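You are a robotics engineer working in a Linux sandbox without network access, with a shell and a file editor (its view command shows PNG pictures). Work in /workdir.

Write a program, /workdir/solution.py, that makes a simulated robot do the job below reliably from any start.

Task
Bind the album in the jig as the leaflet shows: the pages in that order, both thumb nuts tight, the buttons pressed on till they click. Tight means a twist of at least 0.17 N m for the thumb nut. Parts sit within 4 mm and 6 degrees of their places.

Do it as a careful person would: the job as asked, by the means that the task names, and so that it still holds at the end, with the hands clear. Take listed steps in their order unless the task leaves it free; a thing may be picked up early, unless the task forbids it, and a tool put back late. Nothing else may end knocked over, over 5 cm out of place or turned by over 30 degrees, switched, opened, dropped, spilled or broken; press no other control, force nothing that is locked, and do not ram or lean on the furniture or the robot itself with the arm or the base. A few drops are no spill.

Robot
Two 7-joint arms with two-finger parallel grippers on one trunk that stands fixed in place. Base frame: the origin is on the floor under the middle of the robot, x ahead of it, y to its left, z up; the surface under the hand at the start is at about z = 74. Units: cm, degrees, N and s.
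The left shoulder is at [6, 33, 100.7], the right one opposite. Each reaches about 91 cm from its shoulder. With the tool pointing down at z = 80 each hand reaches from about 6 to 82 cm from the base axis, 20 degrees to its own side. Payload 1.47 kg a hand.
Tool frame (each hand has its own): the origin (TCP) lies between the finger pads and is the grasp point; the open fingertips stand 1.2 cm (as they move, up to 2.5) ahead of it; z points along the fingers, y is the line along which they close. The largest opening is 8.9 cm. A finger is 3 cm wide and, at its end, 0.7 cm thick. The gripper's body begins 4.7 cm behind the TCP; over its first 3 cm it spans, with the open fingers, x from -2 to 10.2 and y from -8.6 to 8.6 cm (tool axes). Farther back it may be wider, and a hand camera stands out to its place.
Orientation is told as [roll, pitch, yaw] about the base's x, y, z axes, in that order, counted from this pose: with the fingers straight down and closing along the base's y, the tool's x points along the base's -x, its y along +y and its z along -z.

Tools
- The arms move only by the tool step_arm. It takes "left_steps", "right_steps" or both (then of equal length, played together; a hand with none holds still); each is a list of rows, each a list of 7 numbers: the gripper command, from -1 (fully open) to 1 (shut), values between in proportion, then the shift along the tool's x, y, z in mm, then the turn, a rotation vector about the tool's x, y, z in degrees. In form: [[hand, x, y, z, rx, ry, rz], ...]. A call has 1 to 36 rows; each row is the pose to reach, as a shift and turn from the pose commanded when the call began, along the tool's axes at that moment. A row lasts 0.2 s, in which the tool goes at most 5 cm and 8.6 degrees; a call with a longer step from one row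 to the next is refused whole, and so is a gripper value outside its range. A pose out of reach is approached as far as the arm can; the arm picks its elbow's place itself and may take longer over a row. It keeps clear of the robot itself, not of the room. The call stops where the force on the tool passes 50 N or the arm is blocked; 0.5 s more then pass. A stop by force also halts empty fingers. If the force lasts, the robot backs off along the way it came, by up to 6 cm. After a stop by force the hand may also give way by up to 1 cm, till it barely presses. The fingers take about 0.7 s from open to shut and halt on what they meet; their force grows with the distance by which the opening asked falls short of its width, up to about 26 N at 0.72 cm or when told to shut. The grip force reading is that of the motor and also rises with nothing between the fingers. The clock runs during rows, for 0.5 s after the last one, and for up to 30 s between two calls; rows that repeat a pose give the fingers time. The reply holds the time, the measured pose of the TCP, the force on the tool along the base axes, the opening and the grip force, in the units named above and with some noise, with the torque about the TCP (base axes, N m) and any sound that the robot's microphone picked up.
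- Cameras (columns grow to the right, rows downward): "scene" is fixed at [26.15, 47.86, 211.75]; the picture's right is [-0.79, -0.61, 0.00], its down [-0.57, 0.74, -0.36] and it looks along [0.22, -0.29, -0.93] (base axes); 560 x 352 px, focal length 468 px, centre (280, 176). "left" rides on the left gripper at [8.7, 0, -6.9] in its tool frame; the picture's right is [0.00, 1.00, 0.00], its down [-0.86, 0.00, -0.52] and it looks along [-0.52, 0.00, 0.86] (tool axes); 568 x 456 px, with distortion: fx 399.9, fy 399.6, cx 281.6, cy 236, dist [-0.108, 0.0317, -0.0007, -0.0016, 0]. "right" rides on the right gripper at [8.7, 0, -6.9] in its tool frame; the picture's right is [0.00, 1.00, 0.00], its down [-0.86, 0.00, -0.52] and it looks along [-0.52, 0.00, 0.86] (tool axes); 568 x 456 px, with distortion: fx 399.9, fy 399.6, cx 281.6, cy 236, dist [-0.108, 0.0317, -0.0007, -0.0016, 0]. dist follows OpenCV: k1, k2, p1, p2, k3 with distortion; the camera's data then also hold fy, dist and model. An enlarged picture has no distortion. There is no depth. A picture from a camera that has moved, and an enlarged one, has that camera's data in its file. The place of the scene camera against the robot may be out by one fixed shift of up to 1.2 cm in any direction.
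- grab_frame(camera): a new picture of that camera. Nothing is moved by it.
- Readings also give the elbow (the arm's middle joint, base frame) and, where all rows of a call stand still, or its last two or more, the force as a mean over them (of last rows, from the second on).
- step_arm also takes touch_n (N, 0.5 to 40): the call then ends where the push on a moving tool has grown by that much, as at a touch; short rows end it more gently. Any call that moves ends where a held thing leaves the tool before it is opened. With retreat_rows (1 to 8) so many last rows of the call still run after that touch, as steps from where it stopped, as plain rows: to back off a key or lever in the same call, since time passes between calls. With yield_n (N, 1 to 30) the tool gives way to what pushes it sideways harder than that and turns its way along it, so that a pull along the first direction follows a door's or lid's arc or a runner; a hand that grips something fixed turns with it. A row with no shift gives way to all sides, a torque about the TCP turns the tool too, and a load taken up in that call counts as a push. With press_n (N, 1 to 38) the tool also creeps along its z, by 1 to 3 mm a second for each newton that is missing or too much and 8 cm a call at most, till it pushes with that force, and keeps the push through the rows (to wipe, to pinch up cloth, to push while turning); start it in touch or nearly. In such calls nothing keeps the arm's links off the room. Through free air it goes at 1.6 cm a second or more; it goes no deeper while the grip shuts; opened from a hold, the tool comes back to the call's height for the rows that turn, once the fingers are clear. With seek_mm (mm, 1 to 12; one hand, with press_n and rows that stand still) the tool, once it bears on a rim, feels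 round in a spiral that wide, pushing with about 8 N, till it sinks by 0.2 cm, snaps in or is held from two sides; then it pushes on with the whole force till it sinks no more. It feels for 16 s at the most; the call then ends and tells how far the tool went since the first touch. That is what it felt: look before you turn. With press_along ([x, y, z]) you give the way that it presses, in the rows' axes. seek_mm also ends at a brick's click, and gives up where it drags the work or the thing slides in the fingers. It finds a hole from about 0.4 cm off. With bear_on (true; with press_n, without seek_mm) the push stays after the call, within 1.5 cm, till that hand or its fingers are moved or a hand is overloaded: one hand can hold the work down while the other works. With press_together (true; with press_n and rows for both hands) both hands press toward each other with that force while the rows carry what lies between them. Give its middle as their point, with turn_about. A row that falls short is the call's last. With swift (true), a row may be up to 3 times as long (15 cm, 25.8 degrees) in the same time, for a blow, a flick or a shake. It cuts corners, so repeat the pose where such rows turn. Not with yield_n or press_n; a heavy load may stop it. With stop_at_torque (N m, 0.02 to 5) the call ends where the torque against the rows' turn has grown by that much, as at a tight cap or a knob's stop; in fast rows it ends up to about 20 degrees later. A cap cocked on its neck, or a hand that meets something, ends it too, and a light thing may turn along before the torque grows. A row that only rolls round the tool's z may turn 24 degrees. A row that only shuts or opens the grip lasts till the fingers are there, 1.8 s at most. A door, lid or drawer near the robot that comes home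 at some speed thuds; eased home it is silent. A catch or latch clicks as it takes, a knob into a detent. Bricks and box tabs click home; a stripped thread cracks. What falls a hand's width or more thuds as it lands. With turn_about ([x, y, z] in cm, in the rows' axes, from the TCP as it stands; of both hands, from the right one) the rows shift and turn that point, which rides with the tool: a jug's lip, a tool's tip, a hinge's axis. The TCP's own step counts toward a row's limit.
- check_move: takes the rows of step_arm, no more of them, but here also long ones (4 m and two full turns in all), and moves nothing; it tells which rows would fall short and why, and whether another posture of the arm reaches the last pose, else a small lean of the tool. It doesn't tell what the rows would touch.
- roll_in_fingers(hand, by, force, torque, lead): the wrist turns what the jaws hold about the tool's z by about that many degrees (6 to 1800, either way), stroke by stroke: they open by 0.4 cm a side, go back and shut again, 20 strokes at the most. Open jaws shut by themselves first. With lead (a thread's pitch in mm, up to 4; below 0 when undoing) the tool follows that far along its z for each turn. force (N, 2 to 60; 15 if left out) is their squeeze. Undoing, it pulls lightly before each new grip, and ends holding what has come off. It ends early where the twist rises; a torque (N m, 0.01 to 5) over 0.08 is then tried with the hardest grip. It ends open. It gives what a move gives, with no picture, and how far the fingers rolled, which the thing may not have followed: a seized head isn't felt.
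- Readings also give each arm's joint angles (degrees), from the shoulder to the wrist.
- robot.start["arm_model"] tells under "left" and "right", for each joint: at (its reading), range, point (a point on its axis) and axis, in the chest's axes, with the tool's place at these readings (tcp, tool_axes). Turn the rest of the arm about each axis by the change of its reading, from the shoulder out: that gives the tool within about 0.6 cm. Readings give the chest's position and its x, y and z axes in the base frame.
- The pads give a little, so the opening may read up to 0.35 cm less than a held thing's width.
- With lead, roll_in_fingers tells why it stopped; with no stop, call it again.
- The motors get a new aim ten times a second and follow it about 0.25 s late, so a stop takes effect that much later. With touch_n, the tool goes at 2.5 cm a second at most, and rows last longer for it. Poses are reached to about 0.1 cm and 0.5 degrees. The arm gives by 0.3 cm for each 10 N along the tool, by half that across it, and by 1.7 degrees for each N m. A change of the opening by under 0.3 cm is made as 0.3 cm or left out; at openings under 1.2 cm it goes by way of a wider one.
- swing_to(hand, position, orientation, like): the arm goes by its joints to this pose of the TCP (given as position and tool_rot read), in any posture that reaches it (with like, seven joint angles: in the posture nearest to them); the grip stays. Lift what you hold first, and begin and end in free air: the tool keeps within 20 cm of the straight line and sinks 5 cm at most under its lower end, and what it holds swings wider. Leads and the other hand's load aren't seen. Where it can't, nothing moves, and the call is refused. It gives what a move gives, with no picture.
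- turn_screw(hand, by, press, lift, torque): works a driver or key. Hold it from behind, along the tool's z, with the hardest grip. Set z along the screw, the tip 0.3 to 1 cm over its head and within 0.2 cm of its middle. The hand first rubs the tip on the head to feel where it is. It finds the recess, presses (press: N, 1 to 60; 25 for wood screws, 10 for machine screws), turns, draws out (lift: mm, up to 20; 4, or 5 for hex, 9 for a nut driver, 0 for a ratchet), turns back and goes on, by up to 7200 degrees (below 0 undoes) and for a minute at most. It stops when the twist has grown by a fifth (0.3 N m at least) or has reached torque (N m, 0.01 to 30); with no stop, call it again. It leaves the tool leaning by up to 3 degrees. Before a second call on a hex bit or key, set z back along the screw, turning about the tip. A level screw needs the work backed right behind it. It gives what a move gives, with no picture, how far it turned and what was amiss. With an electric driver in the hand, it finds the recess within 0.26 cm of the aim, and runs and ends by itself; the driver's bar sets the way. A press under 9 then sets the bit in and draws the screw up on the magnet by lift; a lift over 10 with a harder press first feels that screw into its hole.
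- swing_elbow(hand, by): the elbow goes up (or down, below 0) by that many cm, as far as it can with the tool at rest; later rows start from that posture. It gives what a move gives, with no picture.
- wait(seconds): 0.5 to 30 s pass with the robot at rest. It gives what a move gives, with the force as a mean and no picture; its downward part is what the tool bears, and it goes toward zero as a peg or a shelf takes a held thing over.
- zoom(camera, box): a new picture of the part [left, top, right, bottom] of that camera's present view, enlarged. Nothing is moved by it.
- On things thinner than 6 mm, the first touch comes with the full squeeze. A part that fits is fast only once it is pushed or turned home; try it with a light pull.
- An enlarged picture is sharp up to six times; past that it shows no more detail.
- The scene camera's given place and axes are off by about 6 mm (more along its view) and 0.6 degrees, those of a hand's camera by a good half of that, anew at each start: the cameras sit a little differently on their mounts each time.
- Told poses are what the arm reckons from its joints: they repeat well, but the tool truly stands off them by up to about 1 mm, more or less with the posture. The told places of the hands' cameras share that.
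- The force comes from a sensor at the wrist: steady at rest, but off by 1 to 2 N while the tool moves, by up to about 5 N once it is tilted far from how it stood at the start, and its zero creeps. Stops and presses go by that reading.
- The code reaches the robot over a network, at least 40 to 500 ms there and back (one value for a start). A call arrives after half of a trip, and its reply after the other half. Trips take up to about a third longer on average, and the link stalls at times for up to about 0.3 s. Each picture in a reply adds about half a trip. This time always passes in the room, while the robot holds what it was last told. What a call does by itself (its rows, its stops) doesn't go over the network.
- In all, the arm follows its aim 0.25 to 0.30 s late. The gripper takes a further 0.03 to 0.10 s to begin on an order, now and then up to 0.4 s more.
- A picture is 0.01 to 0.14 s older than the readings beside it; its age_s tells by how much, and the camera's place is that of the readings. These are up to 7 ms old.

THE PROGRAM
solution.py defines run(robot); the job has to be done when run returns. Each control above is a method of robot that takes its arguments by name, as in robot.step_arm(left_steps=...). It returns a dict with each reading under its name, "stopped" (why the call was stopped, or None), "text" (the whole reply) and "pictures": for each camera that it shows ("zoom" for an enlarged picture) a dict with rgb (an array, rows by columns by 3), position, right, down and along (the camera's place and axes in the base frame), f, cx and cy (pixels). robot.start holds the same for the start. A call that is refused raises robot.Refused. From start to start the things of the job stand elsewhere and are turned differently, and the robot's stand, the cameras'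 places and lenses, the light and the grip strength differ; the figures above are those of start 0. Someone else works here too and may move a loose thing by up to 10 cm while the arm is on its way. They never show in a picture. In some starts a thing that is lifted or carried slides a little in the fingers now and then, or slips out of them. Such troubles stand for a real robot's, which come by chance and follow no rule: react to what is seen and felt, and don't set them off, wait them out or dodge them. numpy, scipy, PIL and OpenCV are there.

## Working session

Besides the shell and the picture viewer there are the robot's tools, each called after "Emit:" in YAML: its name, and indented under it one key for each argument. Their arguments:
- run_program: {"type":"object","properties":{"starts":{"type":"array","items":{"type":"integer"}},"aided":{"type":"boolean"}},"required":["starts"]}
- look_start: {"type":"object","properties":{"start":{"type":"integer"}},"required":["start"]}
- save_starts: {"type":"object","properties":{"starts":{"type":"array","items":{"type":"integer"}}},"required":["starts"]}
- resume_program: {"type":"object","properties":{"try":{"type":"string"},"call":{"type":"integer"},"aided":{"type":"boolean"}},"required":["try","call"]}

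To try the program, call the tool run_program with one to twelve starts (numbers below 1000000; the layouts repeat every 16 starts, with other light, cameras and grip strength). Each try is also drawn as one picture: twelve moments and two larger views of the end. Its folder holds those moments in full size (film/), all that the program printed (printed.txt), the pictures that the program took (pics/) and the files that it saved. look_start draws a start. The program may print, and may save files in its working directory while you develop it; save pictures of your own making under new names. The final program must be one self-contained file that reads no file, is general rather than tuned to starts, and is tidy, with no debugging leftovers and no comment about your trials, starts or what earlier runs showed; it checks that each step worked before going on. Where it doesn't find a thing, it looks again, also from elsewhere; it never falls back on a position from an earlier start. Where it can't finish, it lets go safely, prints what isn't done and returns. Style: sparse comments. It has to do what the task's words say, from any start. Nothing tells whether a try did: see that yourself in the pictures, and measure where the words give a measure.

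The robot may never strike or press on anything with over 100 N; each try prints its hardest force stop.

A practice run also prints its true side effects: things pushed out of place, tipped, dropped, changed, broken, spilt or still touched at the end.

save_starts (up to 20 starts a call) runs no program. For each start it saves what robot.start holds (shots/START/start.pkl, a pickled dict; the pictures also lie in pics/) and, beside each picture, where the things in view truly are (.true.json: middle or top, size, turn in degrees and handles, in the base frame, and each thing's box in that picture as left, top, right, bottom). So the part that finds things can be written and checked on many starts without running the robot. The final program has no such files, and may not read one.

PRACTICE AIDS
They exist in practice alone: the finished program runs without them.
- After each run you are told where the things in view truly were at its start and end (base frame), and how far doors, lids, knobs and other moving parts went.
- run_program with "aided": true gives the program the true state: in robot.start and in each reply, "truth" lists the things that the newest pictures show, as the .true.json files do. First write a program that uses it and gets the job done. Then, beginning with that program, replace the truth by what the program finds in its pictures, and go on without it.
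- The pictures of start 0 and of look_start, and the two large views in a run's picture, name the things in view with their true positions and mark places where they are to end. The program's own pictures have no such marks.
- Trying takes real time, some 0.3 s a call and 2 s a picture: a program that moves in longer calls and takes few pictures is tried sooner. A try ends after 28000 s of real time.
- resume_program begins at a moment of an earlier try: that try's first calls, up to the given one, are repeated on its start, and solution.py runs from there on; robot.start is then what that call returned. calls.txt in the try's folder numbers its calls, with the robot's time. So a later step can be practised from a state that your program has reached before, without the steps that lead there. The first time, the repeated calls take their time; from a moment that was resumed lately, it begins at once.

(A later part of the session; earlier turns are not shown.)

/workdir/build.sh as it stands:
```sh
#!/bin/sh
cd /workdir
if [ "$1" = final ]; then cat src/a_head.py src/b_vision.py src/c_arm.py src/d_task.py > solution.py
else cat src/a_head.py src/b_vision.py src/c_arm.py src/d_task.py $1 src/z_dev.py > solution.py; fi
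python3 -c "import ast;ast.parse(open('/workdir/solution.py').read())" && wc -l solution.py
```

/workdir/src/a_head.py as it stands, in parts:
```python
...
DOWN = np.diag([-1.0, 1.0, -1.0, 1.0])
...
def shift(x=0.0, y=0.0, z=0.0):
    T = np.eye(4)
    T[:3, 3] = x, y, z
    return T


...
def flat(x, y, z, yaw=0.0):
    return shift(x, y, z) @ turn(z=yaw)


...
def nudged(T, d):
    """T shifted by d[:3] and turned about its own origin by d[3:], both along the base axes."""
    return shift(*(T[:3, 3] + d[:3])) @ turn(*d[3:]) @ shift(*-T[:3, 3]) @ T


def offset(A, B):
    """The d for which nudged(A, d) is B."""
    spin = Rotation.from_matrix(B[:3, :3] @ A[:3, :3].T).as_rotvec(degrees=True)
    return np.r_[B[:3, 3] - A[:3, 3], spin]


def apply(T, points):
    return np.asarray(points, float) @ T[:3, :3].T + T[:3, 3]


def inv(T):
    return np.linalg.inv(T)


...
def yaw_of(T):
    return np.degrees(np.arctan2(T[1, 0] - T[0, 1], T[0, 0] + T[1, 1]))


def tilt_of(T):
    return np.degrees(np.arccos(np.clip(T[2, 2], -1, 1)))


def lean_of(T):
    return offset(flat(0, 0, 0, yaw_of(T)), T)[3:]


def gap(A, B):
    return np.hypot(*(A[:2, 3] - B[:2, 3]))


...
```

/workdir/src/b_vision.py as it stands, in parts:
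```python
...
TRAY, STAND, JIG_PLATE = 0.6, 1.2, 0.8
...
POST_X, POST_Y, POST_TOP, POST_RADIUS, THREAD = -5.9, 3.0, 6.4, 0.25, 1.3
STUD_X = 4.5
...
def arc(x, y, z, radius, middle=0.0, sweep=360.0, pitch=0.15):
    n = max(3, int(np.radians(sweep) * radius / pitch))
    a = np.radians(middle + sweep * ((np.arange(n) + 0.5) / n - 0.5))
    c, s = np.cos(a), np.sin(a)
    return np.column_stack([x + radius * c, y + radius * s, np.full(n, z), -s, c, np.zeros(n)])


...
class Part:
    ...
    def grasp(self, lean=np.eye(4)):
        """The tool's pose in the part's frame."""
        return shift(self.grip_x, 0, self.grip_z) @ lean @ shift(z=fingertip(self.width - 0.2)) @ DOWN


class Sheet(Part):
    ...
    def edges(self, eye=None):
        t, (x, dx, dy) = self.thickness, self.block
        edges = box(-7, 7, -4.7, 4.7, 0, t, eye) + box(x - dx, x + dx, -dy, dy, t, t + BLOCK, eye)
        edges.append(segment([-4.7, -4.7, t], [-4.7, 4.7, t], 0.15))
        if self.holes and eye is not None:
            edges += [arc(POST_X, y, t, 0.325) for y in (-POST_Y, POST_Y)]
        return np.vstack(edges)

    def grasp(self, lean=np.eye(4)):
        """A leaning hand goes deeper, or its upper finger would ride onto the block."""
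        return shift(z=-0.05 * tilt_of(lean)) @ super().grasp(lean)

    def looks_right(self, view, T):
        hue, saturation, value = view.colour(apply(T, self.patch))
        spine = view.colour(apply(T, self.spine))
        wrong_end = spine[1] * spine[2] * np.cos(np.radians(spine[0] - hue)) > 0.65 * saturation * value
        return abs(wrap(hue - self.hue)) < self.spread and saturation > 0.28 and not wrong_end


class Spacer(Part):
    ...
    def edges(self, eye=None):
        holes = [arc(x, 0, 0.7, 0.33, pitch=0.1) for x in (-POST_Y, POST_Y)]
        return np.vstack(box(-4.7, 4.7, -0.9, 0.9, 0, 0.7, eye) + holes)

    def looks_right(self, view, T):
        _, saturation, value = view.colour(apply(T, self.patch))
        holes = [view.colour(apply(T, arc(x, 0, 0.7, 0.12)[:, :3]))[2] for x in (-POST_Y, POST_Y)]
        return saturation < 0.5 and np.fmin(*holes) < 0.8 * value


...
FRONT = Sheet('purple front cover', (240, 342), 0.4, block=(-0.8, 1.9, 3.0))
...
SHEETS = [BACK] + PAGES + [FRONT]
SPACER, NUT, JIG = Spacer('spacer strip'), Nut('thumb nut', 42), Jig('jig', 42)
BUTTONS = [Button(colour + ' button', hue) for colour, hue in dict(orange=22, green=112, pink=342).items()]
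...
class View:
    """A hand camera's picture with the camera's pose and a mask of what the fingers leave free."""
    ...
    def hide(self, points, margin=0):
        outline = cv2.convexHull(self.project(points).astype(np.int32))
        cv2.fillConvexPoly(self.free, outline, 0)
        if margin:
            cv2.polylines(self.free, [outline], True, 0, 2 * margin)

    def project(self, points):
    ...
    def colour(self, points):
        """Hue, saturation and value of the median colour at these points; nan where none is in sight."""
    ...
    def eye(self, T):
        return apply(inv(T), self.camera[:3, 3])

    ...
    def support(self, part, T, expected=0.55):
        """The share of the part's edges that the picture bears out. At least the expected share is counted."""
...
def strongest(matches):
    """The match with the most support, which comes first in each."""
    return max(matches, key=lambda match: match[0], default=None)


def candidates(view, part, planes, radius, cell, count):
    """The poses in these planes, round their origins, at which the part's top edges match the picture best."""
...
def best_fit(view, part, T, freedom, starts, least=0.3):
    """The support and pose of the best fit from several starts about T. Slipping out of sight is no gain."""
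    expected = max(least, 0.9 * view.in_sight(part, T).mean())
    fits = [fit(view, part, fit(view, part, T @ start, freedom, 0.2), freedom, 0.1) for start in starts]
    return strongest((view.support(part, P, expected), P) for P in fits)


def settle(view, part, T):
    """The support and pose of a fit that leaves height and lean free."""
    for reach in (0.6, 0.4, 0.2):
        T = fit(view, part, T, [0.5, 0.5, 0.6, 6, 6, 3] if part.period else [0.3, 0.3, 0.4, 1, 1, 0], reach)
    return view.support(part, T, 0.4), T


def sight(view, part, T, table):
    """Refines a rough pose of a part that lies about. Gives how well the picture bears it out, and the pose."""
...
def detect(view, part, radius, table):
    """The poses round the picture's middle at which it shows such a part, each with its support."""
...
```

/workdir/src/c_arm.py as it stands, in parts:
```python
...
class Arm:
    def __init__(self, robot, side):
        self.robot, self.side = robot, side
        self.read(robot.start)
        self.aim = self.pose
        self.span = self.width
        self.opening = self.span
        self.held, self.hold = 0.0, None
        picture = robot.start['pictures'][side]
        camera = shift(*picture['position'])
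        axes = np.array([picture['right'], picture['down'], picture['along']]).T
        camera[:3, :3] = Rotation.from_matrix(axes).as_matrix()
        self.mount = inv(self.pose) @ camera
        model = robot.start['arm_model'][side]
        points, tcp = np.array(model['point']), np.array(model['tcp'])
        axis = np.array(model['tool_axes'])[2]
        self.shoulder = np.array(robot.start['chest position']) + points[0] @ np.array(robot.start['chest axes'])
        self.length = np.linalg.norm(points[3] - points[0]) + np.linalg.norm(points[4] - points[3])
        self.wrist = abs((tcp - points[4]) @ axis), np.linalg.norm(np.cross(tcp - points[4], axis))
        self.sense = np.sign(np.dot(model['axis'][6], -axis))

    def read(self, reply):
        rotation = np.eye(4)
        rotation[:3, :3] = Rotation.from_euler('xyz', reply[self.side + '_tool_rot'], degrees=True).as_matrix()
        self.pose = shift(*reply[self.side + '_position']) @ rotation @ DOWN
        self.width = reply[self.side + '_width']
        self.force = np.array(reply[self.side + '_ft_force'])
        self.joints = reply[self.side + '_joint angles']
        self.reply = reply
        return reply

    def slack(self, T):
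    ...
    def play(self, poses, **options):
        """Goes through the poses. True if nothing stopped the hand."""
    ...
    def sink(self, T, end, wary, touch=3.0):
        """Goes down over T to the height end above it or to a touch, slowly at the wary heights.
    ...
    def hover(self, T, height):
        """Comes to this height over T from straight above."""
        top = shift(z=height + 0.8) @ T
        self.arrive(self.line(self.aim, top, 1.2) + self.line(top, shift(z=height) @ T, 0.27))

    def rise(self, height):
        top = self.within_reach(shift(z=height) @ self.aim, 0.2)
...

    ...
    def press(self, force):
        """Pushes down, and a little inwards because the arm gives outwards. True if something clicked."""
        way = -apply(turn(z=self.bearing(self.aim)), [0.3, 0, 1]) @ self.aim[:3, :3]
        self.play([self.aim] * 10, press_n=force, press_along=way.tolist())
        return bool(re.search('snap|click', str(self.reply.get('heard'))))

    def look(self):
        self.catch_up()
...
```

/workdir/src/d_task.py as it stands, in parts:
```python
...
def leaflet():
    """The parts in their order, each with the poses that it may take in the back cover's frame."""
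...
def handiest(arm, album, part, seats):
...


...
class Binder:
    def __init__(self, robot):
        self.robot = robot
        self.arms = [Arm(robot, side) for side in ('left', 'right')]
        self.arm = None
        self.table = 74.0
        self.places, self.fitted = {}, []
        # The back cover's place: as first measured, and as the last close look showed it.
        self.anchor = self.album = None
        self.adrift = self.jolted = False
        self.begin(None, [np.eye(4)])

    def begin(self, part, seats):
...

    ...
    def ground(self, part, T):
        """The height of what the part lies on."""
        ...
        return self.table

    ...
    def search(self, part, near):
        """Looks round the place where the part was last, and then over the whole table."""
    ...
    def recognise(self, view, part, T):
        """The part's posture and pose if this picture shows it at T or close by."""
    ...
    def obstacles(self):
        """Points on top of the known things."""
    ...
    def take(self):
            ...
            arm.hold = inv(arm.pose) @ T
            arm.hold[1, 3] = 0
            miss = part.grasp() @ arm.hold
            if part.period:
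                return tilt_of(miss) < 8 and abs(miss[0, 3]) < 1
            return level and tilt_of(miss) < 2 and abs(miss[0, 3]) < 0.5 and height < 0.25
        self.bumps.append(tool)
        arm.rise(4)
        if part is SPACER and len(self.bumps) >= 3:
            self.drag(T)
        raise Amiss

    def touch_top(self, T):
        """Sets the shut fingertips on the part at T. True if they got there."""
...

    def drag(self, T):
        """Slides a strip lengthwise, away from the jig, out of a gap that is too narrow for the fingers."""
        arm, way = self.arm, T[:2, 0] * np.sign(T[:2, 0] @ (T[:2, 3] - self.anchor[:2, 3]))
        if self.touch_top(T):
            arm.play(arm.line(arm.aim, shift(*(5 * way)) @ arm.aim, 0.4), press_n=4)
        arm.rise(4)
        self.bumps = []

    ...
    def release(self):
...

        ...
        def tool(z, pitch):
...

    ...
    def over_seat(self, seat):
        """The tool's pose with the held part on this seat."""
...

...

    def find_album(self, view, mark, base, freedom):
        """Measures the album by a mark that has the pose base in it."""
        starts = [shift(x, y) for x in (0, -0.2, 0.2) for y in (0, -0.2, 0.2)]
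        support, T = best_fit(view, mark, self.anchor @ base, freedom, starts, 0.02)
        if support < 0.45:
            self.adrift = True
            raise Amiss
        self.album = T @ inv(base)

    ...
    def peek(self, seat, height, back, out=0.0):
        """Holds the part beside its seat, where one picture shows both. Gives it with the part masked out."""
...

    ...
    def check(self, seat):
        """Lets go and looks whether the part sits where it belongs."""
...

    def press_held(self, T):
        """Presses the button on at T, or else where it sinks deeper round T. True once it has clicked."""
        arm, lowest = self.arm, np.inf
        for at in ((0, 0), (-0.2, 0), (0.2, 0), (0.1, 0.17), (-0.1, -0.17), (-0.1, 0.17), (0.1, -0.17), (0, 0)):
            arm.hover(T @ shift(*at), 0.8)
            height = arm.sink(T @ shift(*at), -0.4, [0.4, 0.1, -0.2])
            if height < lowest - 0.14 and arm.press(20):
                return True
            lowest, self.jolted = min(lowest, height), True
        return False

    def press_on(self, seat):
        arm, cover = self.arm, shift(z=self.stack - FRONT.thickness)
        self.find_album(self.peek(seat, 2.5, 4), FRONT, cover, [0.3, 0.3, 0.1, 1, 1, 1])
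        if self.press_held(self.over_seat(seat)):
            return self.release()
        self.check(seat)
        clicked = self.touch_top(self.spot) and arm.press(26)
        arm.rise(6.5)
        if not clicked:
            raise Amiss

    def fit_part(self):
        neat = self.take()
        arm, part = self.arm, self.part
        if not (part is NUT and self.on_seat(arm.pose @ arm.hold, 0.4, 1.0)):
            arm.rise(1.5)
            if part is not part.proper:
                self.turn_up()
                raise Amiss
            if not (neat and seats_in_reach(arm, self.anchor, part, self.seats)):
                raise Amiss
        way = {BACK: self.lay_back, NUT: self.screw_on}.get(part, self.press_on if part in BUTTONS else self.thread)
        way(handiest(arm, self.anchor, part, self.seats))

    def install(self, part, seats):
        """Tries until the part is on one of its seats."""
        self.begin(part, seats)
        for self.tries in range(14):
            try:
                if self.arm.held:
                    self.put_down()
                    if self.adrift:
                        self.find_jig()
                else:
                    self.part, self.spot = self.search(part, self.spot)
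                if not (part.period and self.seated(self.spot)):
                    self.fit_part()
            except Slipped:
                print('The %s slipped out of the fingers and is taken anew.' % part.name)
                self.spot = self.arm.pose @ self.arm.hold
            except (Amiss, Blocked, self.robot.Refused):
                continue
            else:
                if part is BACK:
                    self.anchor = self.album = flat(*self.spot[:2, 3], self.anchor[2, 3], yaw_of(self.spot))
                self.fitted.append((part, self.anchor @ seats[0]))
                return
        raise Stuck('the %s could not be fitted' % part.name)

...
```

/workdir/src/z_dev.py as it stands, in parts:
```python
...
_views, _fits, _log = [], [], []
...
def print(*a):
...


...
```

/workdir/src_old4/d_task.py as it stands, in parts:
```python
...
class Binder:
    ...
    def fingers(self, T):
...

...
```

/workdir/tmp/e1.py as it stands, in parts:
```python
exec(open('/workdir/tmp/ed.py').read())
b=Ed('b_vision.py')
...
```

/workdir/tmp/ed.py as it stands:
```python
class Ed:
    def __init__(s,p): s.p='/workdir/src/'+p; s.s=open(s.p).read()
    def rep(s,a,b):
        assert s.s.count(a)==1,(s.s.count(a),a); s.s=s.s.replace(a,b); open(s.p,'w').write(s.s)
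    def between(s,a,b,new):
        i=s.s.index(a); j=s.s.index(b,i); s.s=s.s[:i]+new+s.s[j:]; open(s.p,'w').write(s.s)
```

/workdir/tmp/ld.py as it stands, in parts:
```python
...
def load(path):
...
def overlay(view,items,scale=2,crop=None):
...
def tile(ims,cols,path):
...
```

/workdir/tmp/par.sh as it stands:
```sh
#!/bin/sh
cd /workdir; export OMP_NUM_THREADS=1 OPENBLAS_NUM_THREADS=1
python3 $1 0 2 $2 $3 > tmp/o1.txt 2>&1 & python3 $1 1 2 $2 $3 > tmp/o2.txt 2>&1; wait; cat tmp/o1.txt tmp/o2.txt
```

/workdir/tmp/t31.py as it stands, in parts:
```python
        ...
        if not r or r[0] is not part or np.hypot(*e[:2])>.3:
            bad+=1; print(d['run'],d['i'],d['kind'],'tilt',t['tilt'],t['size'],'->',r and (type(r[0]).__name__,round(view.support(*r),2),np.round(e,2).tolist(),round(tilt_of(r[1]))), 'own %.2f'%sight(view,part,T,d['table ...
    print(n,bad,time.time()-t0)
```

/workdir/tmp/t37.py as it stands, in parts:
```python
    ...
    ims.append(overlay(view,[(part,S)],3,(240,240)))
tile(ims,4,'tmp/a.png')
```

```bash
cd /workdir && cat > tmp/rp.py <<'EOF'
import sys,json
exec(open('tmp/ld.py').read()); exec(open('src/c_arm.py').read()); exec(open('src/d_task.py').read())
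def pics(run):
    grabs=[int(l.split()[0]) for l in open(f'runs/{run}/calls.txt') if l.split()[-1]=='grab_frame']
    return dict(zip(grabs,sorted(p for p in glob.glob(f'runs/{run}/pics/*.png') if not p.split('/')[-1].startswith('000'))))
def binder(n):
    class R: start=pickle.load(open('shots/%d/start.pkl'%n,'rb'))
    b=Binder(R); b.table=73.98
    for a in b.arms: a.mount0=a.mount
    return b
def view(b,p,width):
    j=json.load(open(p[:-3]+'json')); j['rgb']=cv2.imread(p)[:,:,::-1]; arm=b.arms['right' in p.split('/')[-1]]
    C=shift(*j['position']); C[:3,:3]=Rotation.from_matrix(np.array([j['right'],j['down'],j['along']]).T).as_matrix()
    v=View(j,C@inv(arm.mount0),arm.mount,width); v.arm=arm; return v
def calib(b,paths):
    V=[view(b,p,8.87) for p in paths]; arm=V[0].arm; marks=np.array([[x,y,0.25] for x in (-7,0,7) for y in (-4.7,4.7)])
    c=[(gap(T,V[1].tool),part,T) for part in SHEETS[1:] for s,T in detect(V[1],part,14,b.table)]
    _,part,T=min(c,key=lambda c:c[0]); pixels=[]
    for v in V:
        s,seen=strongest(settle(v,part,P) for P in candidates(v,part,[shift(z=z)@T for z in np.linspace(-1.2,1.2,9)],4,part.cell,1)); pixels.append(v.project(apply(seen,marks)))
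    def misfit(p):
        for v in V: v.camera=v.tool@nudged(arm.mount,p[:6])
        points=apply(flat(*p[6:8],b.table+TRAY,p[8]),marks)
        return np.r_[np.ravel([v.project(points)-seen for v,seen in zip(V,pixels)]),p[:6]/0.4]
    r=least_squares(misfit,np.r_[np.zeros(6),T[:2,3],yaw_of(T)]); arm.mount=nudged(arm.mount,r.x[:6]); print(arm.side,part.name,r.x[:6].round(2),np.abs(r.fun[:-6]).max().round(2))
def fmt(T): return '<%.2f %.2f %.2f y%.0f t%.0f>'%(*T[:3,3],yaw_of(T@DOWN if T[2,2]<0 else T),tilt_of(T@DOWN if T[2,2]<0 else T))
if __name__=='__main__':
    n=[183,187][int(sys.argv[1])]; b=binder(n); P=list(pics('037_start%d'%n).values())
    calib(b,P[3:6]); calib(b,P[7:10]); pickle.dump([a.mount for a in b.arms],open('tmp/mount%d.pkl'%n,'wb'))
EOF
sleep 20; ls shots/183 shots/187; tmp/par.sh tmp/rp.py; grep -h -A3 "## < take (l,True,1\.\|## < press" runs/036_start1{15,60}/log.txt | grep "press\|heard" | cut -c1-260 | head
```

```text
shots/183:
pics
start.pkl

shots/187:
pics
start.pkl
left teal page [ 0.05 -0.07 -0.28 -0.24 -0.16  0.01] 0.48
right yellow page [ 0.32 -0.01 -0.31  0.05  0.17 -0.  ] 0.47
left teal page [ 0.13  0.29 -0.46  0.07  0.07 -0.05] 0.49
right yellow page [-0.17  0.02  0.18  0.03 -0.08 -0.  ] 0.52
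## < press (False,20,<68.65 12.56 83.15 y173.6 t0.4>,[-0.4, -0.5, 21.3])
     {'heard': 'snap'}
## < press (True,20,<68.45 12.65 82.86 y174.4 t0.6>,[-3.0, 0.5, 21.9])
## < press (True,20,<65.46 12.86 82.86 y174.4 t1.2>,[-5.2, 2.3, 22.6])
## < press (True,20,<62.49 13.01 82.88 y174.5 t0.7>,[-6.2, 1.1, 22.7])
## < press (True,20,<67.39 9.43 82.89 y84.8 t2.2>,[-0.7, 1.5, 21.5])
## < press (True,20,<67.66 12.53 82.76 y85.3 t1.8>,[-0.3, 1.5, 20.8])
## < press (True,20,<67.88 15.43 82.75 y85.2 t2.3>,[-1.4, 1.0, 21.6])
```

```bash
cd /workdir && cat > tmp/t53.py <<'EOF'
exec(open('tmp/rp.py').read().split("if __name__")[0])
n=[183,187][int(sys.argv[1])]; b=binder(n); P=pics('037_start%d'%n)
for a,m in zip(b.arms,pickle.load(open('tmp/mount%d.pkl'%n,'rb'))): a.mount=m
b.places={p:[] for p in [JIG,SPACER,NUT]+SHEETS+BUTTONS}
if n==183:
    b.anchor=b.album=flat(58.85,8.5,74.78,91); b.begin(*leaflet()[13]); part=b.part; ims=[]
    for c in (348,388,462):
        v=view(b,P[c],1.85); hold=inv(part.grasp()); s,T=best_fit(v,part,v.tool@hold,[0.3,0.1,0.02,0,0,0],[np.eye(4)],0.3)
        v.hide(apply(T,part.edges(v.eye(T))[:,:3]),4)
        cover=shift(z=b.stack-FRONT.thickness); b.find_album(v,FRONT,cover,[0.3,0.3,0.1,1,1,1])
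        print(c,'load %.2f'%s,offset(np.eye(4),part.grasp()@inv(v.tool)@T).round(2),'album',fmt(b.album),'sup %.2f'%v.support(FRONT,b.album@cover,.02),'stud',fmt(b.album@b.seats[0]),'tool',fmt(v.tool))
        im=overlay(v,[(FRONT,b.album@cover),(part,T)],2)
        for y in (-3,0,3):
            for z in (0,0.5):
                p=(v.project(apply(b.album,[[STUD_X,y,b.stack+z]]))[0]+.5)*2-.5; cv2.circle(im,(int(p[0]),int(p[1])),2,(0,255,0),-1)
        ims.append(im[100:760,250:1000])
    tile(ims[:2],2,'tmp/a.png')
else:
    b.anchor=b.album=flat(52,7.7,74.78,-18); b.begin(*leaflet()[11]); b.lost=True; b.places[NUT]=[flat(55.2,-4.0,74.3)]
    b.fitted=[(s[0],b.anchor@s[1][0]) for s in leaflet()[:11]]; b.part=NUT.postures[1]
    for c in (302,304,306,308,310,312,332,334,336,338,345,347,353,355):
        low=c in(304,310,334,338,347,355); v=view(b,P[c],3.45 if low else 8.87); T=flat(52.6,-3.5,73.98); b.arm=v.arm
        if c>325: b.bumps=[flat(52.6,-3.5,76.5,180)@DOWN]
        r=b.recognise(v,NUT,T); s=sight(v,NUT.postures[1],T,b.table)
        print(c,v.arm.side,fmt(v.tool),'->',r and (type(r[0]).__name__,fmt(r[1]),round(v.support(*r),2)),'own %.2f'%s[0],fmt(s[1]),NUT.postures[1].looks_right(v,s[1]),v.colour(apply(s[1],arc(0,0,1.3,.55,pitch=.08)[:,:3])).round(2),v.colour(apply(s[1],arc(0,0,1.3,.1,pitch=.08)[:,:3])).round(2),flush=True)
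EOF
time tmp/par.sh tmp/t53.py
```

```text
348 load 0.86 [ 0.04  0.08  0.   -0.   -0.   -0.  ] album <59.09 8.50 74.75 y89 t1> sup 0.80 stud <62.23 12.86 80.09 y179 t1> tool <58.25 12.90 85.40 y179 t0>
388 load 0.77 [ 0.03  0.08 -0.    0.   -0.    0.  ] album <58.56 8.52 74.69 y92 t1> sup 0.78 stud <61.41 13.06 80.05 y-178 t1> tool <58.18 12.80 86.02 y179 t3>
462 load 0.85 [ 0.08  0.07  0.    0.   -0.   -0.  ] album <58.56 8.58 74.70 y92 t1> sup 0.80 stud <61.41 13.12 80.04 y-178 t1> tool <58.21 13.03 85.62 y-179 t3>
302 left <48.77 -3.69 86.48 y-180 t0> -> ('Nut', '<52.77 -3.62 73.98 y0 t0>', 0.89) own 0.86 <52.71 -3.62 73.98 y-0 t0> True [39.41  0.87  0.29] [66.6   0.63  0.08]
304 left <52.81 -3.71 81.51 y-180 t0> -> ('Upturned', '<52.69 -3.56 73.98 y-0 t0>', 0.68) own 0.71 <52.69 -3.56 73.98 y-0 t0> True [41.11  0.81  0.39] [5.964e+01 9.000e-01 3.000e-02]
306 left <48.81 -3.71 86.51 y-180 t0> -> ('Upturned', '<52.71 -3.63 73.98 y-0 t0>', 0.83) own 0.86 <52.71 -3.63 73.98 y-0 t0> True [39.38  0.86  0.28] [6.597e+01 7.600e-01 6.000e-02]
308 left <47.95 -2.40 86.49 y165 t0> -> ('Upturned', '<52.68 -3.59 73.98 y-0 t0>', 0.91) own 0.94 <52.68 -3.59 73.98 y-0 t0> True [39.67  0.84  0.31] [8.264e+01 5.300e-01 6.000e-02]
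310 left <51.89 -3.48 81.53 y165 t0> -> ('Upturned', '<52.70 -3.59 73.98 y-0 t0>', 0.73) own 0.76 <52.70 -3.59 73.98 y-0 t0> True [39.77  0.84  0.32] [4.449e+01 7.700e-01 4.000e-02]
312 left <48.72 -3.65 86.46 y180 t0> -> ('Nut', '<52.76 -3.63 73.98 y0 t0>', 0.88) own 0.86 <52.69 -3.62 73.98 y-0 t0> True [39.55  0.88  0.26] [66.42  0.72  0.07]
332 right <47.58 -3.33 85.03 y-180 t0> -> ('Upturned', '<52.56 -3.43 73.98 y-0 t0>', 0.93) own 0.96 <52.56 -3.43 73.98 y-0 t0> True [37.01  0.89  0.27] [64.16  0.65  0.07]
334 right <51.55 -3.34 80.00 y-180 t0> -> ('Upturned', '<52.56 -3.43 73.98 y-0 t0>', 0.71) own 0.74 <52.56 -3.43 73.98 y-0 t0> True [37.78  0.88  0.27] [38.95  0.95  0.04]
336 right <47.49 -3.34 85.05 y-180 t0> -> ('Upturned', '<52.57 -3.42 73.98 y-0 t0>', 0.92) own 0.95 <52.57 -3.42 73.98 y-0 t0> True [37.45  0.89  0.28] [7.052e+01 6.200e-01 7.000e-02]
338 right <51.48 -3.36 79.80 y-180 t0> -> ('Upturned', '<52.55 -3.43 73.98 y-0 t0>', 0.7) own 0.73 <52.55 -3.43 73.98 y-0 t0> True [37.67  0.89  0.26] [5.007e+01 9.100e-01 3.000e-02]
345 right <47.54 -3.13 86.49 y178 t0> -> ('Upturned', '<52.58 -3.43 73.98 y-0 t0>', 0.93) own 0.96 <52.58 -3.43 73.98 y-0 t0> True [37.65  0.88  0.27] [6.0e+01 5.5e-01 5.0e-02]
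347 right <51.50 -3.20 81.36 y178 t0> -> ('Upturned', '<52.56 -3.45 73.98 y-0 t0>', 0.75) own 0.78 <52.56 -3.45 73.98 y-0 t0> True [37.47  0.87  0.3 ] [5.156e+01 8.400e-01 4.000e-02]
353 right <49.57 -3.48 87.97 y180 t0> -> ('Upturned', '<52.53 -3.50 74.07 y-0 t5>', 0.88) own 0.88 <52.53 -3.50 74.07 y-0 t5> True [37.47  0.88  0.28] [6.674e+01 7.800e-01 4.000e-02]
355 right <53.58 -3.29 82.97 y-180 t0> -> ('Upturned', '<52.57 -3.45 73.98 y-0 t0>', 0.76) own 0.79 <52.57 -3.45 73.98 y-0 t0> True [37.86  0.79  0.57] [4.365e+01 9.600e-01 4.000e-02]
real	0m44.043s
user	0m46.917s
sys	0m0.990s
```

View /workdir/tmp/a.png

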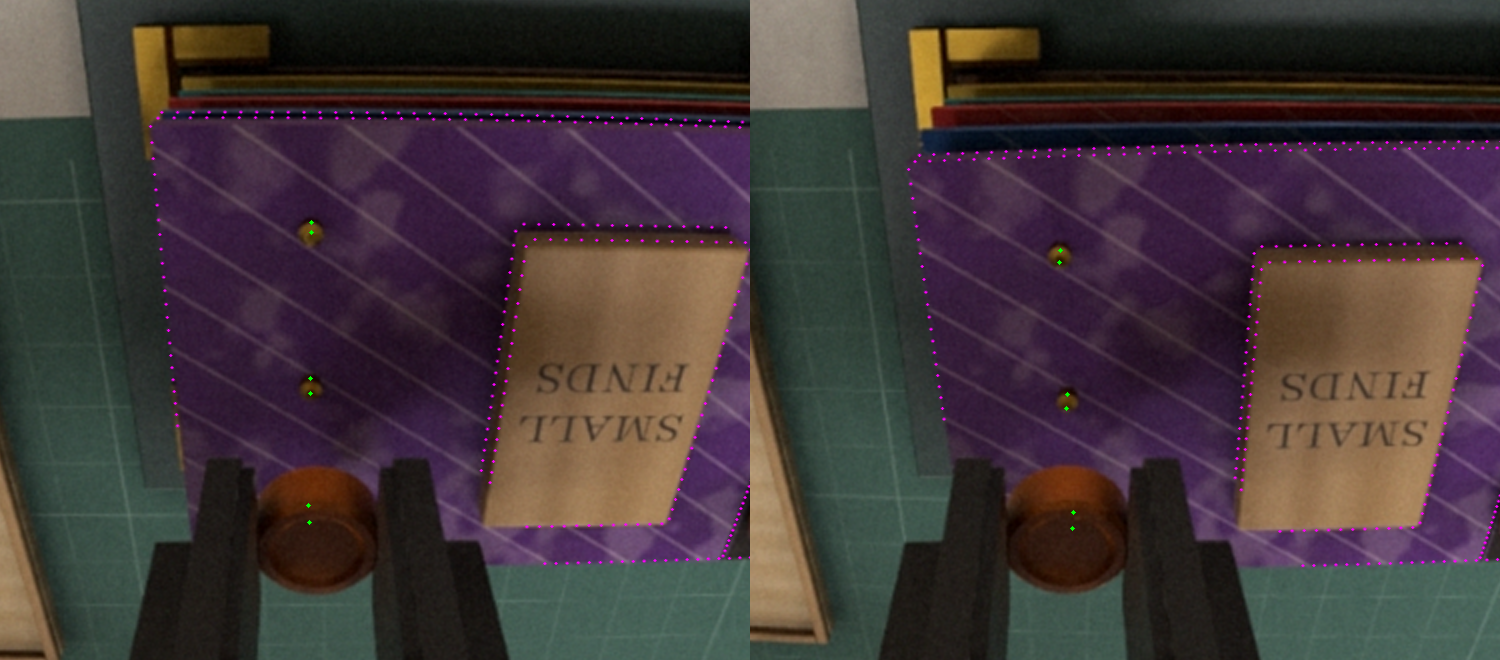

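```bash
cd /workdir; grep -l "_run" tmp/*.py | head -20; ls -t runs | head -40 | tr '\n' ' '; f=$(ls -t $(grep -l "def _run" tmp/*.py) | grep -v stress | head -1); echo $f; cat $f | cut -c1-300 | head -50
```

```text
tmp/stress.py
tmp/stress2.py
tmp/t29.py
tmp/t32.py
037_start183 037_start182 037_start185 037_start184 037_start180 037_start188 037_start192 037_start165 037_start162 037_start179 037_start187 037_start186 036_start112 036_start166 036_start114 036_start118 036_start174 036_start160 036_start162 036_start115 036_start170 036_start171 036_start122 036_start165 035_start138 035_start140 035_start134 035_start144 035_start141 035_start139 035_start143 035_start142 035_start136 035_start133 035_start145 035_start146 033_start118 033_start116 033_start115 033_start114 tmp/t29.py


def _truth(b, part):
    key = part.name.split()[0]
    c = [t for t in b.robot.truth or [] if t['name'].startswith(key)]
    F = b.free_spot()
    t = min(c, key=lambda t: np.hypot(t['centre'][0] - F[0, 3], t['centre'][1] - F[1, 3])) if c else None
    return t and (np.round(np.array(t['centre']) - F[:3, 3], 1).tolist(), t['tilt'])


def _run(robot):
    b = Binder(robot); b.prepare()
    seed = int(np.array(robot.start['pictures']['left']['rgb'], float).sum())
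    for part, mids in ((NUT, (0.85, 1.21, 0.45, 1.21, 0.85)), (BUTTONS[1 + seed % 2], (0.45, 0.965, 0.45, 0.965, 0.45))):
        b.begin(part, [shift(z=5.3)]); b.stack = 0
        b.spot = b.search(part, None)
        b.take(); arm = b.arm; arm.rise(1.5)
        yaw = 90 * np.sign(arm.shoulder[1])
        b.put_down(yaw); foot = flat(*b.spot[:2, 3], b.table, yaw); out = []
        for k in range(4):
            try:
                b.tip_over(foot, mids[k], mids[k + 1])
            except (Amiss, Blocked, Slipped) as e:
                out.append(repr(e)); break
            keep = arm.opening
            for T in ([shift(z=8) @ foot @ DOWN @ shift(-4), shift(z=5.5) @ foot @ turn(z=40 * (k - 1)) @ DOWN] if k < 3 else []) + [shift(z=8) @ foot @ DOWN] * (k == 3):
                arm.travel(T, lambda P: 0); arm.look()
            out.append(_truth(b, part))
        _print(part.name, arm.side, out)
        if part is NUT:
            b.spot = flat(*foot[:2, 3], b.table, 180)
            try:
                b.take(); arm = b.arm; arm.rise(1.5); b.carry(shift(0, 15 * np.sign(arm.shoulder[1]) * -1, 1) @ b.free_spot() @ part.grasp()); arm.sink(arm.aim, -1.3, [-1]); b.release()
            except Amiss: _print('retake failed'); return
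    b.clear_off()
```

```bash
cd /workdir && cat > tmp/e2.py <<'EOF'
exec(open('/workdir/tmp/ed.py').read())
d=Ed('d_task.py')
d.rep('''        self.adrift = self.jolted = False
''','''        self.adrift = self.jolted = self.swapped = False
''')
d.rep('''        if part is SPACER and len(self.bumps) >= 3:
            self.drag(T)
        raise Amiss
''','''        if len(self.bumps) >= 3:
            self.make_room(T)
        raise Amiss

    def make_room(self, T):
        """For a part that the fingers can't get round: takes the other nut first, or drags the part clear."""
        if self.part is SPACER:
            self.drag(T, T[:2, 0] * np.sign(T[:2, 0] @ (T[:2, 3] - self.anchor[:2, 3])))
        elif self.part.proper is NUT and self.places[NUT] and not self.swapped:
            self.spot, self.places[NUT], self.swapped, self.bumps = self.places[NUT][0], [T], True, []
        elif not self.part.period and len(self.bumps) >= 6 and self.ground(self.part, T) == self.table:
            points, ways = self.obstacles()[:, :2], np.array([[-1, 0], [1, 0], [0, 1], [0, -1]])
            self.drag(T, max(ways, key=lambda way: min(2.0, cdist(T[:2, 3] + np.outer([2, 5], way), points).min())))
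''')
d.rep('''    def drag(self, T):
        """Slides a strip lengthwise, away from the jig, out of a gap that is too narrow for the fingers."""
        arm, way = self.arm, T[:2, 0] * np.sign(T[:2, 0] @ (T[:2, 3] - self.anchor[:2, 3]))
''','''    def drag(self, T, way):
        """Slides the part at T along this way with the fingertips on its top."""
        arm = self.arm
''')
d.rep('''        self.begin(part, seats)
        for self.tries in range(14):
''','''        self.begin(part, seats)
        if part is NUT and self.swapped and self.places[NUT]:
            self.spot = self.places[NUT].pop()
        for self.tries in range(18):
''')
EOF
python3 tmp/e2.py; cat > tmp/mk.py <<'EOF'
exec(open('tmp/rp.py').read().split("if __name__")[0])
S={}
for n in (183,187):
    b=binder(n); M=pickle.load(open('tmp/mount%d.pkl'%n,'rb'))
    S[n]=[dict(side=a.side,span=float(a.span),mount=m.tolist(),shoulder=a.shoulder.tolist(),length=float(a.length),wrist=[float(x) for x in a.wrist],sense=float(a.sense)) for a,m in zip(b.arms,M)]
open('tmp/res_head.py','w').write('\n\n_S = '+repr(S)+'''

def _binder(robot, n, anchor, step, side):
    b = Binder.__new__(Binder); b.robot = robot; b.arms = []
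    for d in _S[n]:
        a = Arm.__new__(Arm); a.robot = robot
        for k, v in d.items(): setattr(a, k, np.array(v) if isinstance(v, list) else v)
        a.read(robot.start); a.aim = a.pose; a.opening = a.span; a.held, a.hold = 0.0, None; b.arms.append(a)
    b.arm = b.arms[side]; b.table = 73.98; b.anchor = b.album = anchor; b.adrift = b.jolted = b.swapped = False
    b.places = {p: [] for p in [JIG, SPACER, NUT] + SHEETS + BUTTONS}
    b.fitted = [(s[0], anchor @ s[1][0]) for s in leaflet()[:step]]
    b.begin(*leaflet()[step])
    return b
''')
EOF
python3 tmp/mk.py; cat tmp/res_head.py > tmp/r183.py; cat >> tmp/r183.py <<'EOF'


def _run(robot):
    b = _binder(robot, 183, flat(58.85, 8.5, 74.78, 90.5), 13, 0); arm = b.arm
    arm.opening = 1.05; arm.held = arm.width; arm.hold = inv(b.part.grasp())
    _log.append('start J %s %s' % (arm.joints, robot.start.get('left_elbow')))
    try:
        b.press_on(handiest(arm, b.anchor, b.part, b.seats))
    except Exception as e:
        _log.append('EXC %r' % e)
    arm.look()
EOF
./build.sh tmp/r183.py
```

```text
1642 solution.py
```

Emit:
resume_program:
  try: "037_start183"
  call: 347
  aided: true

```text
start 183: the program ran to its end; ended at 964 s after 8 calls; force stops 0; side effects: none; picture: runs/039_start183/film.png
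truly, at the start (base frame, cm): binding jig middle [59.0, 8.5, 74.7], turned -90.0 degrees; brown back cover middle [60.6, 42.1, 77.8], turned -90.0 degrees; spacer strip middle [49.1, 27.6, 75.5], turned 0.0 degrees; yellow album page middle [50.4, -22.8, 75.1], turned -90.0 degrees; spacer strip middle [54.9, 27.7, 75.5], turned 0.0 degrees; teal album page middle [50.0, 42.0, 75.1], turned -90.0 degrees; spacer strip middle [60.7, 27.7, 75.5], turned 0.0 degrees; red album page middle [71.2, 42.2, 75.1], turned -90.0 degrees; spacer strip middle [66.5, 27.7, 75.5], turned 0.0 degrees; blue album page middle [71.6, -22.8, 75.1], turned -90.0 degrees; spacer strip middle [72.3, 27.8, 75.5], turned 0.0 degrees; purple front cover middle [61.0, -22.8, 75.1], turned -90.0 degrees; thumb nut middle [49.5, -8.5, 75.2], turned 90.0 degrees; thumb nut middle [55.5, -8.5, 75.2], turned 90.0 degrees; pink snap button middle [67.0, -8.5, 75.6], turned 90.0 degrees; green snap button middle [62.0, -8.5, 75.6], turned 90.0 degrees
truly, at the end (base frame, cm): binding jig middle [59.0, 8.5, 74.7], turned -90.0 degrees; brown back cover middle [59.0, 8.5, 78.0], turned 89.0 degrees; spacer strip middle [59.0, 2.5, 79.3], turned 89.0 degrees; yellow album page middle [59.0, 8.5, 76.3], turned 89.0 degrees; spacer strip middle [59.0, 2.5, 78.4], turned 90.0 degrees; teal album page middle [59.0, 8.4, 77.3], turned 89.0 degrees; spacer strip middle [59.0, 2.5, 77.4], turned 89.0 degrees; red album page middle [59.0, 8.5, 78.2], turned 89.0 degrees; spacer strip middle [59.0, 2.6, 75.5], turned 89.0 degrees; blue album page middle [59.0, 8.4, 79.2], turned 89.0 degrees; spacer strip middle [59.0, 2.5, 76.5], turned 89.0 degrees; purple front cover middle [59.1, 8.4, 80.2], turned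 89.0 degrees; thumb nut middle [56.0, 2.6, 80.7], turned 25.0 degrees; thumb nut middle [62.0, 2.5, 80.7], turned 26.0 degrees; pink snap button middle [67.0, -8.5, 75.6], turned 90.0 degrees; green snap button middle [62.0, -8.5, 75.6], turned 90.0 degrees
calls 8 real 36 s | sim 963.8
```

```bash
cd /workdir; cut -c1-420 runs/039_start183/log.txt; ls -la --time-style=full-iso tmp/r183.py runs/039_start183/log.txt; ls runs | grep 038
```

```text
start J [26.4, 24.0, -6.0, 104.6, 3.2, 51.6, 18.5] [21.21, 26.1, 125.31]
1 t=953 step_arm l {} n=3 [57.78, 12.93, 85.33] [0.1, -0.1, -179.6] w=1.97 F=[-0.3, -1.0, 0.3] M=[0.15, -0.04, 0.0] J=[27, 24, -6, 106, 3, 51, 19] stop=None
2 grab_frame {'camera': 'left'} view=0
##   fit v0 orange q=0.84 d=[0.04, 0.07, 0.0, -0.0, -0.0, -0.0]
## < look_at_load [0.04, 0.07, 0.0, -0.0, -0.0, -0.0]
##   fit v0 purple q=0.80 d=[-0.14, -0.12, -0.0, 0.8, -0.9, -1.62]
## < find_album [0.05, -0.06, -0.0, 0.89, 0.8, -1.62]
3 t=956 step_arm l {} n=7 [62.1, 12.7, 83.66] [-0.9, -0.8, 179.0] w=1.97 F=[-0.1, -1.0, 0.4] M=[0.14, -0.01, 0.0] J=[27, 33, -8, 93, 5, 55, 16] stop=None
4 t=958 step_arm l {'touch_n': 3.0} n=8 [62.17, 12.83, 82.99] [-0.9, -0.7, 179.0] w=1.97 F=[-0.3, -0.9, 1.1] M=[0.16, -0.02, 0.0] J=[26, 34, -8, 94, 5, 54, 16] stop=stopped in row 7 (left hand): the force on the tool changed by as much as was asked; the commanded pose now lies on the row's line, as far along as the tool got
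     {'stopped in row 7 (left hand)': "the force on the tool changed by as much as was asked; the commanded pose now lies on the row's line, as far along as the tool got"}
## < sink (0.11,to,-0.40,[0.03, 0.01, 0.01, -0.11, 0.12],[-0.3, -0.9, 1.1])
5 t=961 step_arm l {'press_n': 20, 'press_along': [-0.2700849266605135, -0.080431119379904, 1.0052785521566054]} n=10 [62.14, 12.84, 82.81] [-0.5, 0.3, 179.0] w=1.97 F=[-2.0, 0.5, 21.2] M=[0.16, 0.03, -0.02] J=[26, 33, -8, 95, 5, 52, 16] stop=None
     {'heard': 'snap'}
     TEXT time_s: 960.9 | heard: snap
## < press (True,20,<62.14 12.84 82.81 y179.0 t0.6>,[-2.0, 0.5, 21.2])
6 t=962 step_arm l {} n=1 [62.12, 12.84, 82.75] [-0.5, 0.3, 179.0] w=2.96 F=[-0.1, -1.2, 0.5] M=[0.18, -0.01, 0.0] J=[26, 33, -8, 96, 5, 52, 16] stop=None
7 t=964 step_arm l {} n=3 [61.75, 13.0, 87.67] [-1.1, -0.5, 179.0] w=2.96 F=[-0.2, -0.7, 0.0] M=[0.11, -0.02, -0.01] J=[27, 29, -8, 93, 4, 59, 17] stop=None
8 grab_frame {'camera': 'left'} view=1
-rw-r--r-- 1 agent agent 1967 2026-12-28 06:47:12.821021335 +0000 runs/039_start183/log.txt
-rw-r--r-- 1 agent agent 2896 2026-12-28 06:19:39.971841800 +0000 tmp/r183.py
```

```bash
cd /workdir && cat > tmp/t54.py <<'EOF'
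exec(open('tmp/rp.py').read().split("if __name__")[0])
n=183; b=binder(n); P=pics('037_start%d'%n)
for a,m in zip(b.arms,pickle.load(open('tmp/mount%d.pkl'%n,'rb'))): a.mount=m
b.begin(*leaflet()[13]); part=b.part; k=int(sys.argv[1])
for c in (348,370,388,407,425,443,462,480,500,518)[k::2]:
    v=view(b,P[c],1.97); hold=inv(part.grasp()); s,T=best_fit(v,part,v.tool@hold,[0.3,0.1,0.02,0,0,0],[np.eye(4)],0.3)
    v.hide(apply(T,part.edges(v.eye(T))[:,:3]),4); out=[]
    for z in (74.78,74.7):
        b.anchor=flat(59.0,8.5,z,89); cover=shift(z=b.stack-FRONT.thickness); b.find_album(v,FRONT,cover,[0.3,0.3,0.1,1,1,1])
        out.append('%s sup %.2f stud %s'%(offset(b.anchor,b.album).round(1).tolist(),v.support(FRONT,b.album@cover,.02),(b.album@b.seats[0])[:3,3].round(2).tolist()))
    print(c,'tool',fmt(v.tool),lean_of(v.tool@DOWN).round(1)[:2],*out,sep='\n     ',flush=True)
EOF
time tmp/par.sh tmp/t54.py
```

```text
348
     tool
     <58.25 12.90 85.40 y179 t0>
     [-0.  -0.1]
     [0.1, 0.0, -0.0, 0.9, 0.6, -0.0] sup 0.80 stud [62.23, 12.86, 80.09]
     [0.1, 0.0, 0.1, 0.9, 0.6, -0.0] sup 0.80 stud [62.23, 12.86, 80.08]
388
     tool
     <58.18 12.80 86.02 y179 t3>
     [ 2.7 -0.5]
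     [-0.3, 0.1, 0.1, 1.4, 2.6, 1.7] sup 0.73 stud [61.86, 13.06, 80.1]
     [-0.3, 0.1, 0.1, 1.4, 2.6, 1.7] sup 0.73 stud [61.87, 13.06, 80.1]
425
     tool
     <58.43 12.90 85.53 y180 t3>
     [0.9 2.6]
     [-0.3, 0.1, 0.1, 1.4, 2.6, 1.6] sup 0.72 stud [61.92, 13.03, 80.14]
     [-0.3, 0.1, 0.2, 1.3, 2.6, 1.7] sup 0.72 stud [61.92, 13.03, 80.13]
462
     tool
     <58.21 13.03 85.62 y-179 t3>
     [1.4 2.5]
     [-0.3, 0.2, 0.1, 1.4, 2.6, 1.6] sup 0.74 stud [61.91, 13.12, 80.12]
     [-0.3, 0.2, 0.1, 1.4, 2.6, 1.6] sup 0.74 stud [61.91, 13.12, 80.11]
500
     tool
     <58.24 13.03 85.62 y-179 t3>
     [1.1 2.6]
     [-0.3, 0.1, 0.1, 1.4, 2.6, 1.8] sup 0.74 stud [61.88, 13.01, 80.11]
     [-0.3, 0.1, 0.1, 1.3, 2.6, 1.8] sup 0.74 stud [61.87, 13.01, 80.11]
370
     tool
     <58.41 12.92 85.51 y179 t1>
     [1.  0.4]
     [0.1, 0.1, 0.5, 2.4, -0.6, 0.6] sup 0.72 stud [62.09, 12.87, 80.8]
     [0.1, 0.1, 0.6, 2.4, -0.6, 0.6] sup 0.72 stud [62.09, 12.87, 80.79]
407
     tool
     <58.28 12.85 85.59 y-179 t3>
     [1.5 2.4]
     [-0.2, 0.1, 0.1, 1.4, 2.6, 1.2] sup 0.74 stud [62.01, 12.98, 80.1]
     [-0.2, 0.1, 0.1, 1.4, 2.6, 1.2] sup 0.74 stud [62.01, 12.98, 80.1]
443
     tool
     <58.20 12.86 85.67 y-179 t3>
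     [1.4 2.6]
     [-0.2, 0.2, 0.1, 1.4, 2.6, 1.8] sup 0.75 stud [61.94, 13.1, 80.12]
     [-0.2, 0.2, 0.2, 1.4, 2.6, 1.8] sup 0.75 stud [61.94, 13.11, 80.12]
480
     tool
     <58.30 13.01 85.58 y-179 t3>
     [1.4 2.1]
     [-0.2, 0.2, 0.1, 1.3, 2.6, 1.8] sup 0.73 stud [61.95, 13.15, 80.12]
     [-0.2, 0.2, 0.2, 1.3, 2.7, 1.8] sup 0.73 stud [61.95, 13.15, 80.12]
518
     tool
     <58.20 12.94 85.52 y-179 t3>
     [1.3 2.6]
     [-0.3, 0.1, 0.0, 1.2, 2.6, 1.8] sup 0.74 stud [61.87, 13.02, 80.04]
     [-0.3, 0.1, 0.1, 1.2, 2.6, 1.8] sup 0.74 stud [61.87, 13.02, 80.04]
real	0m10.546s
user	0m20.060s
sys	0m0.583s
```

```bash
cd /workdir && cat > tmp/e3.py <<'EOF'
exec(open('/workdir/tmp/ed.py').read())
c=Ed('c_arm.py')
c.rep('''        self.robot, self.side = robot, side
        self.read(robot.start)
''','''        self.robot, self.side, self.clicked = robot, side, False
        self.read(robot.start)
''')
c.rep('''        self.reply = reply
        return reply
''','''        self.clicked |= bool(re.search('snap|click', str(reply.get('heard'))))
        self.reply = reply
        return reply
''')
c.rep('''        """Pushes down, and a little inwards because the arm gives outwards. True if something clicked."""
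''','''        """Pushes down, and a little inwards because the arm gives outwards."""
''')
c.rep('''        self.play([self.aim] * 10, press_n=force, press_along=way.tolist())
        return bool(re.search('snap|click', str(self.reply.get('heard'))))
''','''        self.play([self.aim] * 10, press_n=force, press_along=way.tolist())
''')
d=Ed('d_task.py')
d.rep('''    def find_album(self, view, mark, base, freedom):
        """Measures the album by a mark that has the pose base in it."""
        starts = [shift(x, y) for x in (0, -0.2, 0.2) for y in (0, -0.2, 0.2)]
''','''    def find_album(self, view, mark, base, freedom, skews=(0,)):
        """Measures the album by a mark that has the pose base in it and may be skewed about the posts."""
        starts = [flat(POST_X + x, y, 0, skew) @ shift(-POST_X)
                  for x in (0, -0.2, 0.2) for y in (0, -0.2, 0.2) for skew in skews]
''')
d.between('''    def press_held(self, T):''','''    def fit_part(self):''','''    def press_held(self, T):
        """Presses the button on at T, or else where it sinks deeper round T, until it clicks."""
        arm, lowest = self.arm, np.inf
        for at in ((0, 0), (-0.2, 0), (0.2, 0), (0.1, 0.17), (-0.1, -0.17), (-0.1, 0.17), (0.1, -0.17), (0, 0)):
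            arm.hover(T @ shift(*at), 0.8)
            height = arm.sink(T @ shift(*at), -0.4, [0.4, 0.1, -0.2])
            if height < lowest - 0.14:
                arm.press(20)
            if arm.clicked:
                return
            lowest, self.jolted = min(lowest, height), True

    def press_on(self, seat):
        arm, cover = self.arm, shift(z=self.stack - FRONT.thickness)
        self.find_album(self.peek(seat, 2.5, 4), FRONT, cover, [0.3, 0.3, 0.1, 1, 1, 1], (0, -2, 2, -4, 4))
        arm.clicked = False
        with suppress(Blocked):
            self.press_held(self.over_seat(seat))
        if arm.clicked:
            return self.release()
        self.check(seat)
        if self.touch_top(self.spot):
            arm.press(26)
        arm.rise(6.5)
        if not arm.clicked:
            raise Amiss

''')
EOF
python3 tmp/e3.py; sed -i 's/b.find_album(v,FRONT,cover,\[0.3,0.3,0.1,1,1,1\])/b.find_album(v,FRONT,cover,[0.3,0.3,0.1,1,1,1],(0,-2,2,-4,4))/; s/for z in (74.78,74.7):/for z in (74.78,):/; s/sep=.*,flush/flush/' tmp/t54.py; time tmp/par.sh tmp/t54.py
sed -i 's/a.read(robot.start)/a.clicked = False; a.read(robot.start)/' tmp/res_head.py
cat tmp/res_head.py > tmp/r183.py; cat >> tmp/r183.py <<'EOF'


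def _run(robot):
    b = _binder(robot, 183, flat(59.0, 8.5, 74.78, 89), 13, 0); arm = b.arm
    arm.opening = 1.05; arm.held = arm.width; arm.hold = inv(b.part.grasp())
    press, n = arm.press, [0]
    def deaf(force):
        press(force); n[0] += 1
        if n[0] == 1: arm.clicked = False
    arm.press = deaf
    try:
        b.press_on(handiest(arm, b.anchor, b.part, b.seats))
    except Exception as e:
        _log.append('EXC %r' % e)
    arm.look()
EOF
./build.sh tmp/r183.py
```

```text
348 tool <58.25 12.90 85.40 y179 t0> [-0.  -0.1] [0.1, 0.0, -0.0, 0.9, 0.6, -0.0] sup 0.80 stud [62.23, 12.86, 80.09]
388 tool <58.18 12.80 86.02 y179 t3> [ 2.7 -0.5] [-0.4, 0.0, -0.1, 0.7, -0.0, 2.9] sup 0.78 stud [61.41, 13.06, 80.04]
425 tool <58.43 12.90 85.53 y180 t3> [0.9 2.6] [-0.5, -0.0, -0.1, 0.5, -0.0, 2.9] sup 0.78 stud [61.4, 13.03, 80.06]
462 tool <58.21 13.03 85.62 y-179 t3> [1.4 2.5] [-0.4, 0.1, -0.1, 0.5, -0.0, 2.9] sup 0.80 stud [61.41, 13.12, 80.04]
500 tool <58.24 13.03 85.62 y-179 t3> [1.1 2.6] [-0.5, -0.0, -0.1, 0.6, -0.0, 3.1] sup 0.79 stud [61.37, 13.01, 80.06]
370 tool <58.41 12.92 85.51 y179 t1> [1.  0.4] [-0.1, -0.1, 0.3, 1.2, -3.2, 1.9] sup 0.78 stud [61.52, 12.87, 80.63]
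407 tool <58.28 12.85 85.59 y-179 t3> [1.5 2.4] [-0.4, -0.1, -0.1, 0.4, -0.0, 2.5] sup 0.79 stud [61.5, 12.99, 80.03]
443 tool <58.20 12.86 85.67 y-179 t3> [1.4 2.6] [-0.4, 0.0, -0.1, 0.5, 0.0, 3.0] sup 0.81 stud [61.44, 13.1, 80.03]
480 tool <58.30 13.01 85.58 y-179 t3> [1.4 2.1] [-0.4, 0.1, -0.1, 0.5, -0.0, 3.0] sup 0.78 stud [61.45, 13.15, 80.05]
518 tool <58.20 12.94 85.52 y-179 t3> [1.3 2.6] [-0.5, -0.0, -0.1, 0.4, 0.0, 3.1] sup 0.79 stud [61.37, 13.02, 80.0]
1652 solution.py
real	0m25.077s
user	0m47.408s
sys	0m1.090s
```

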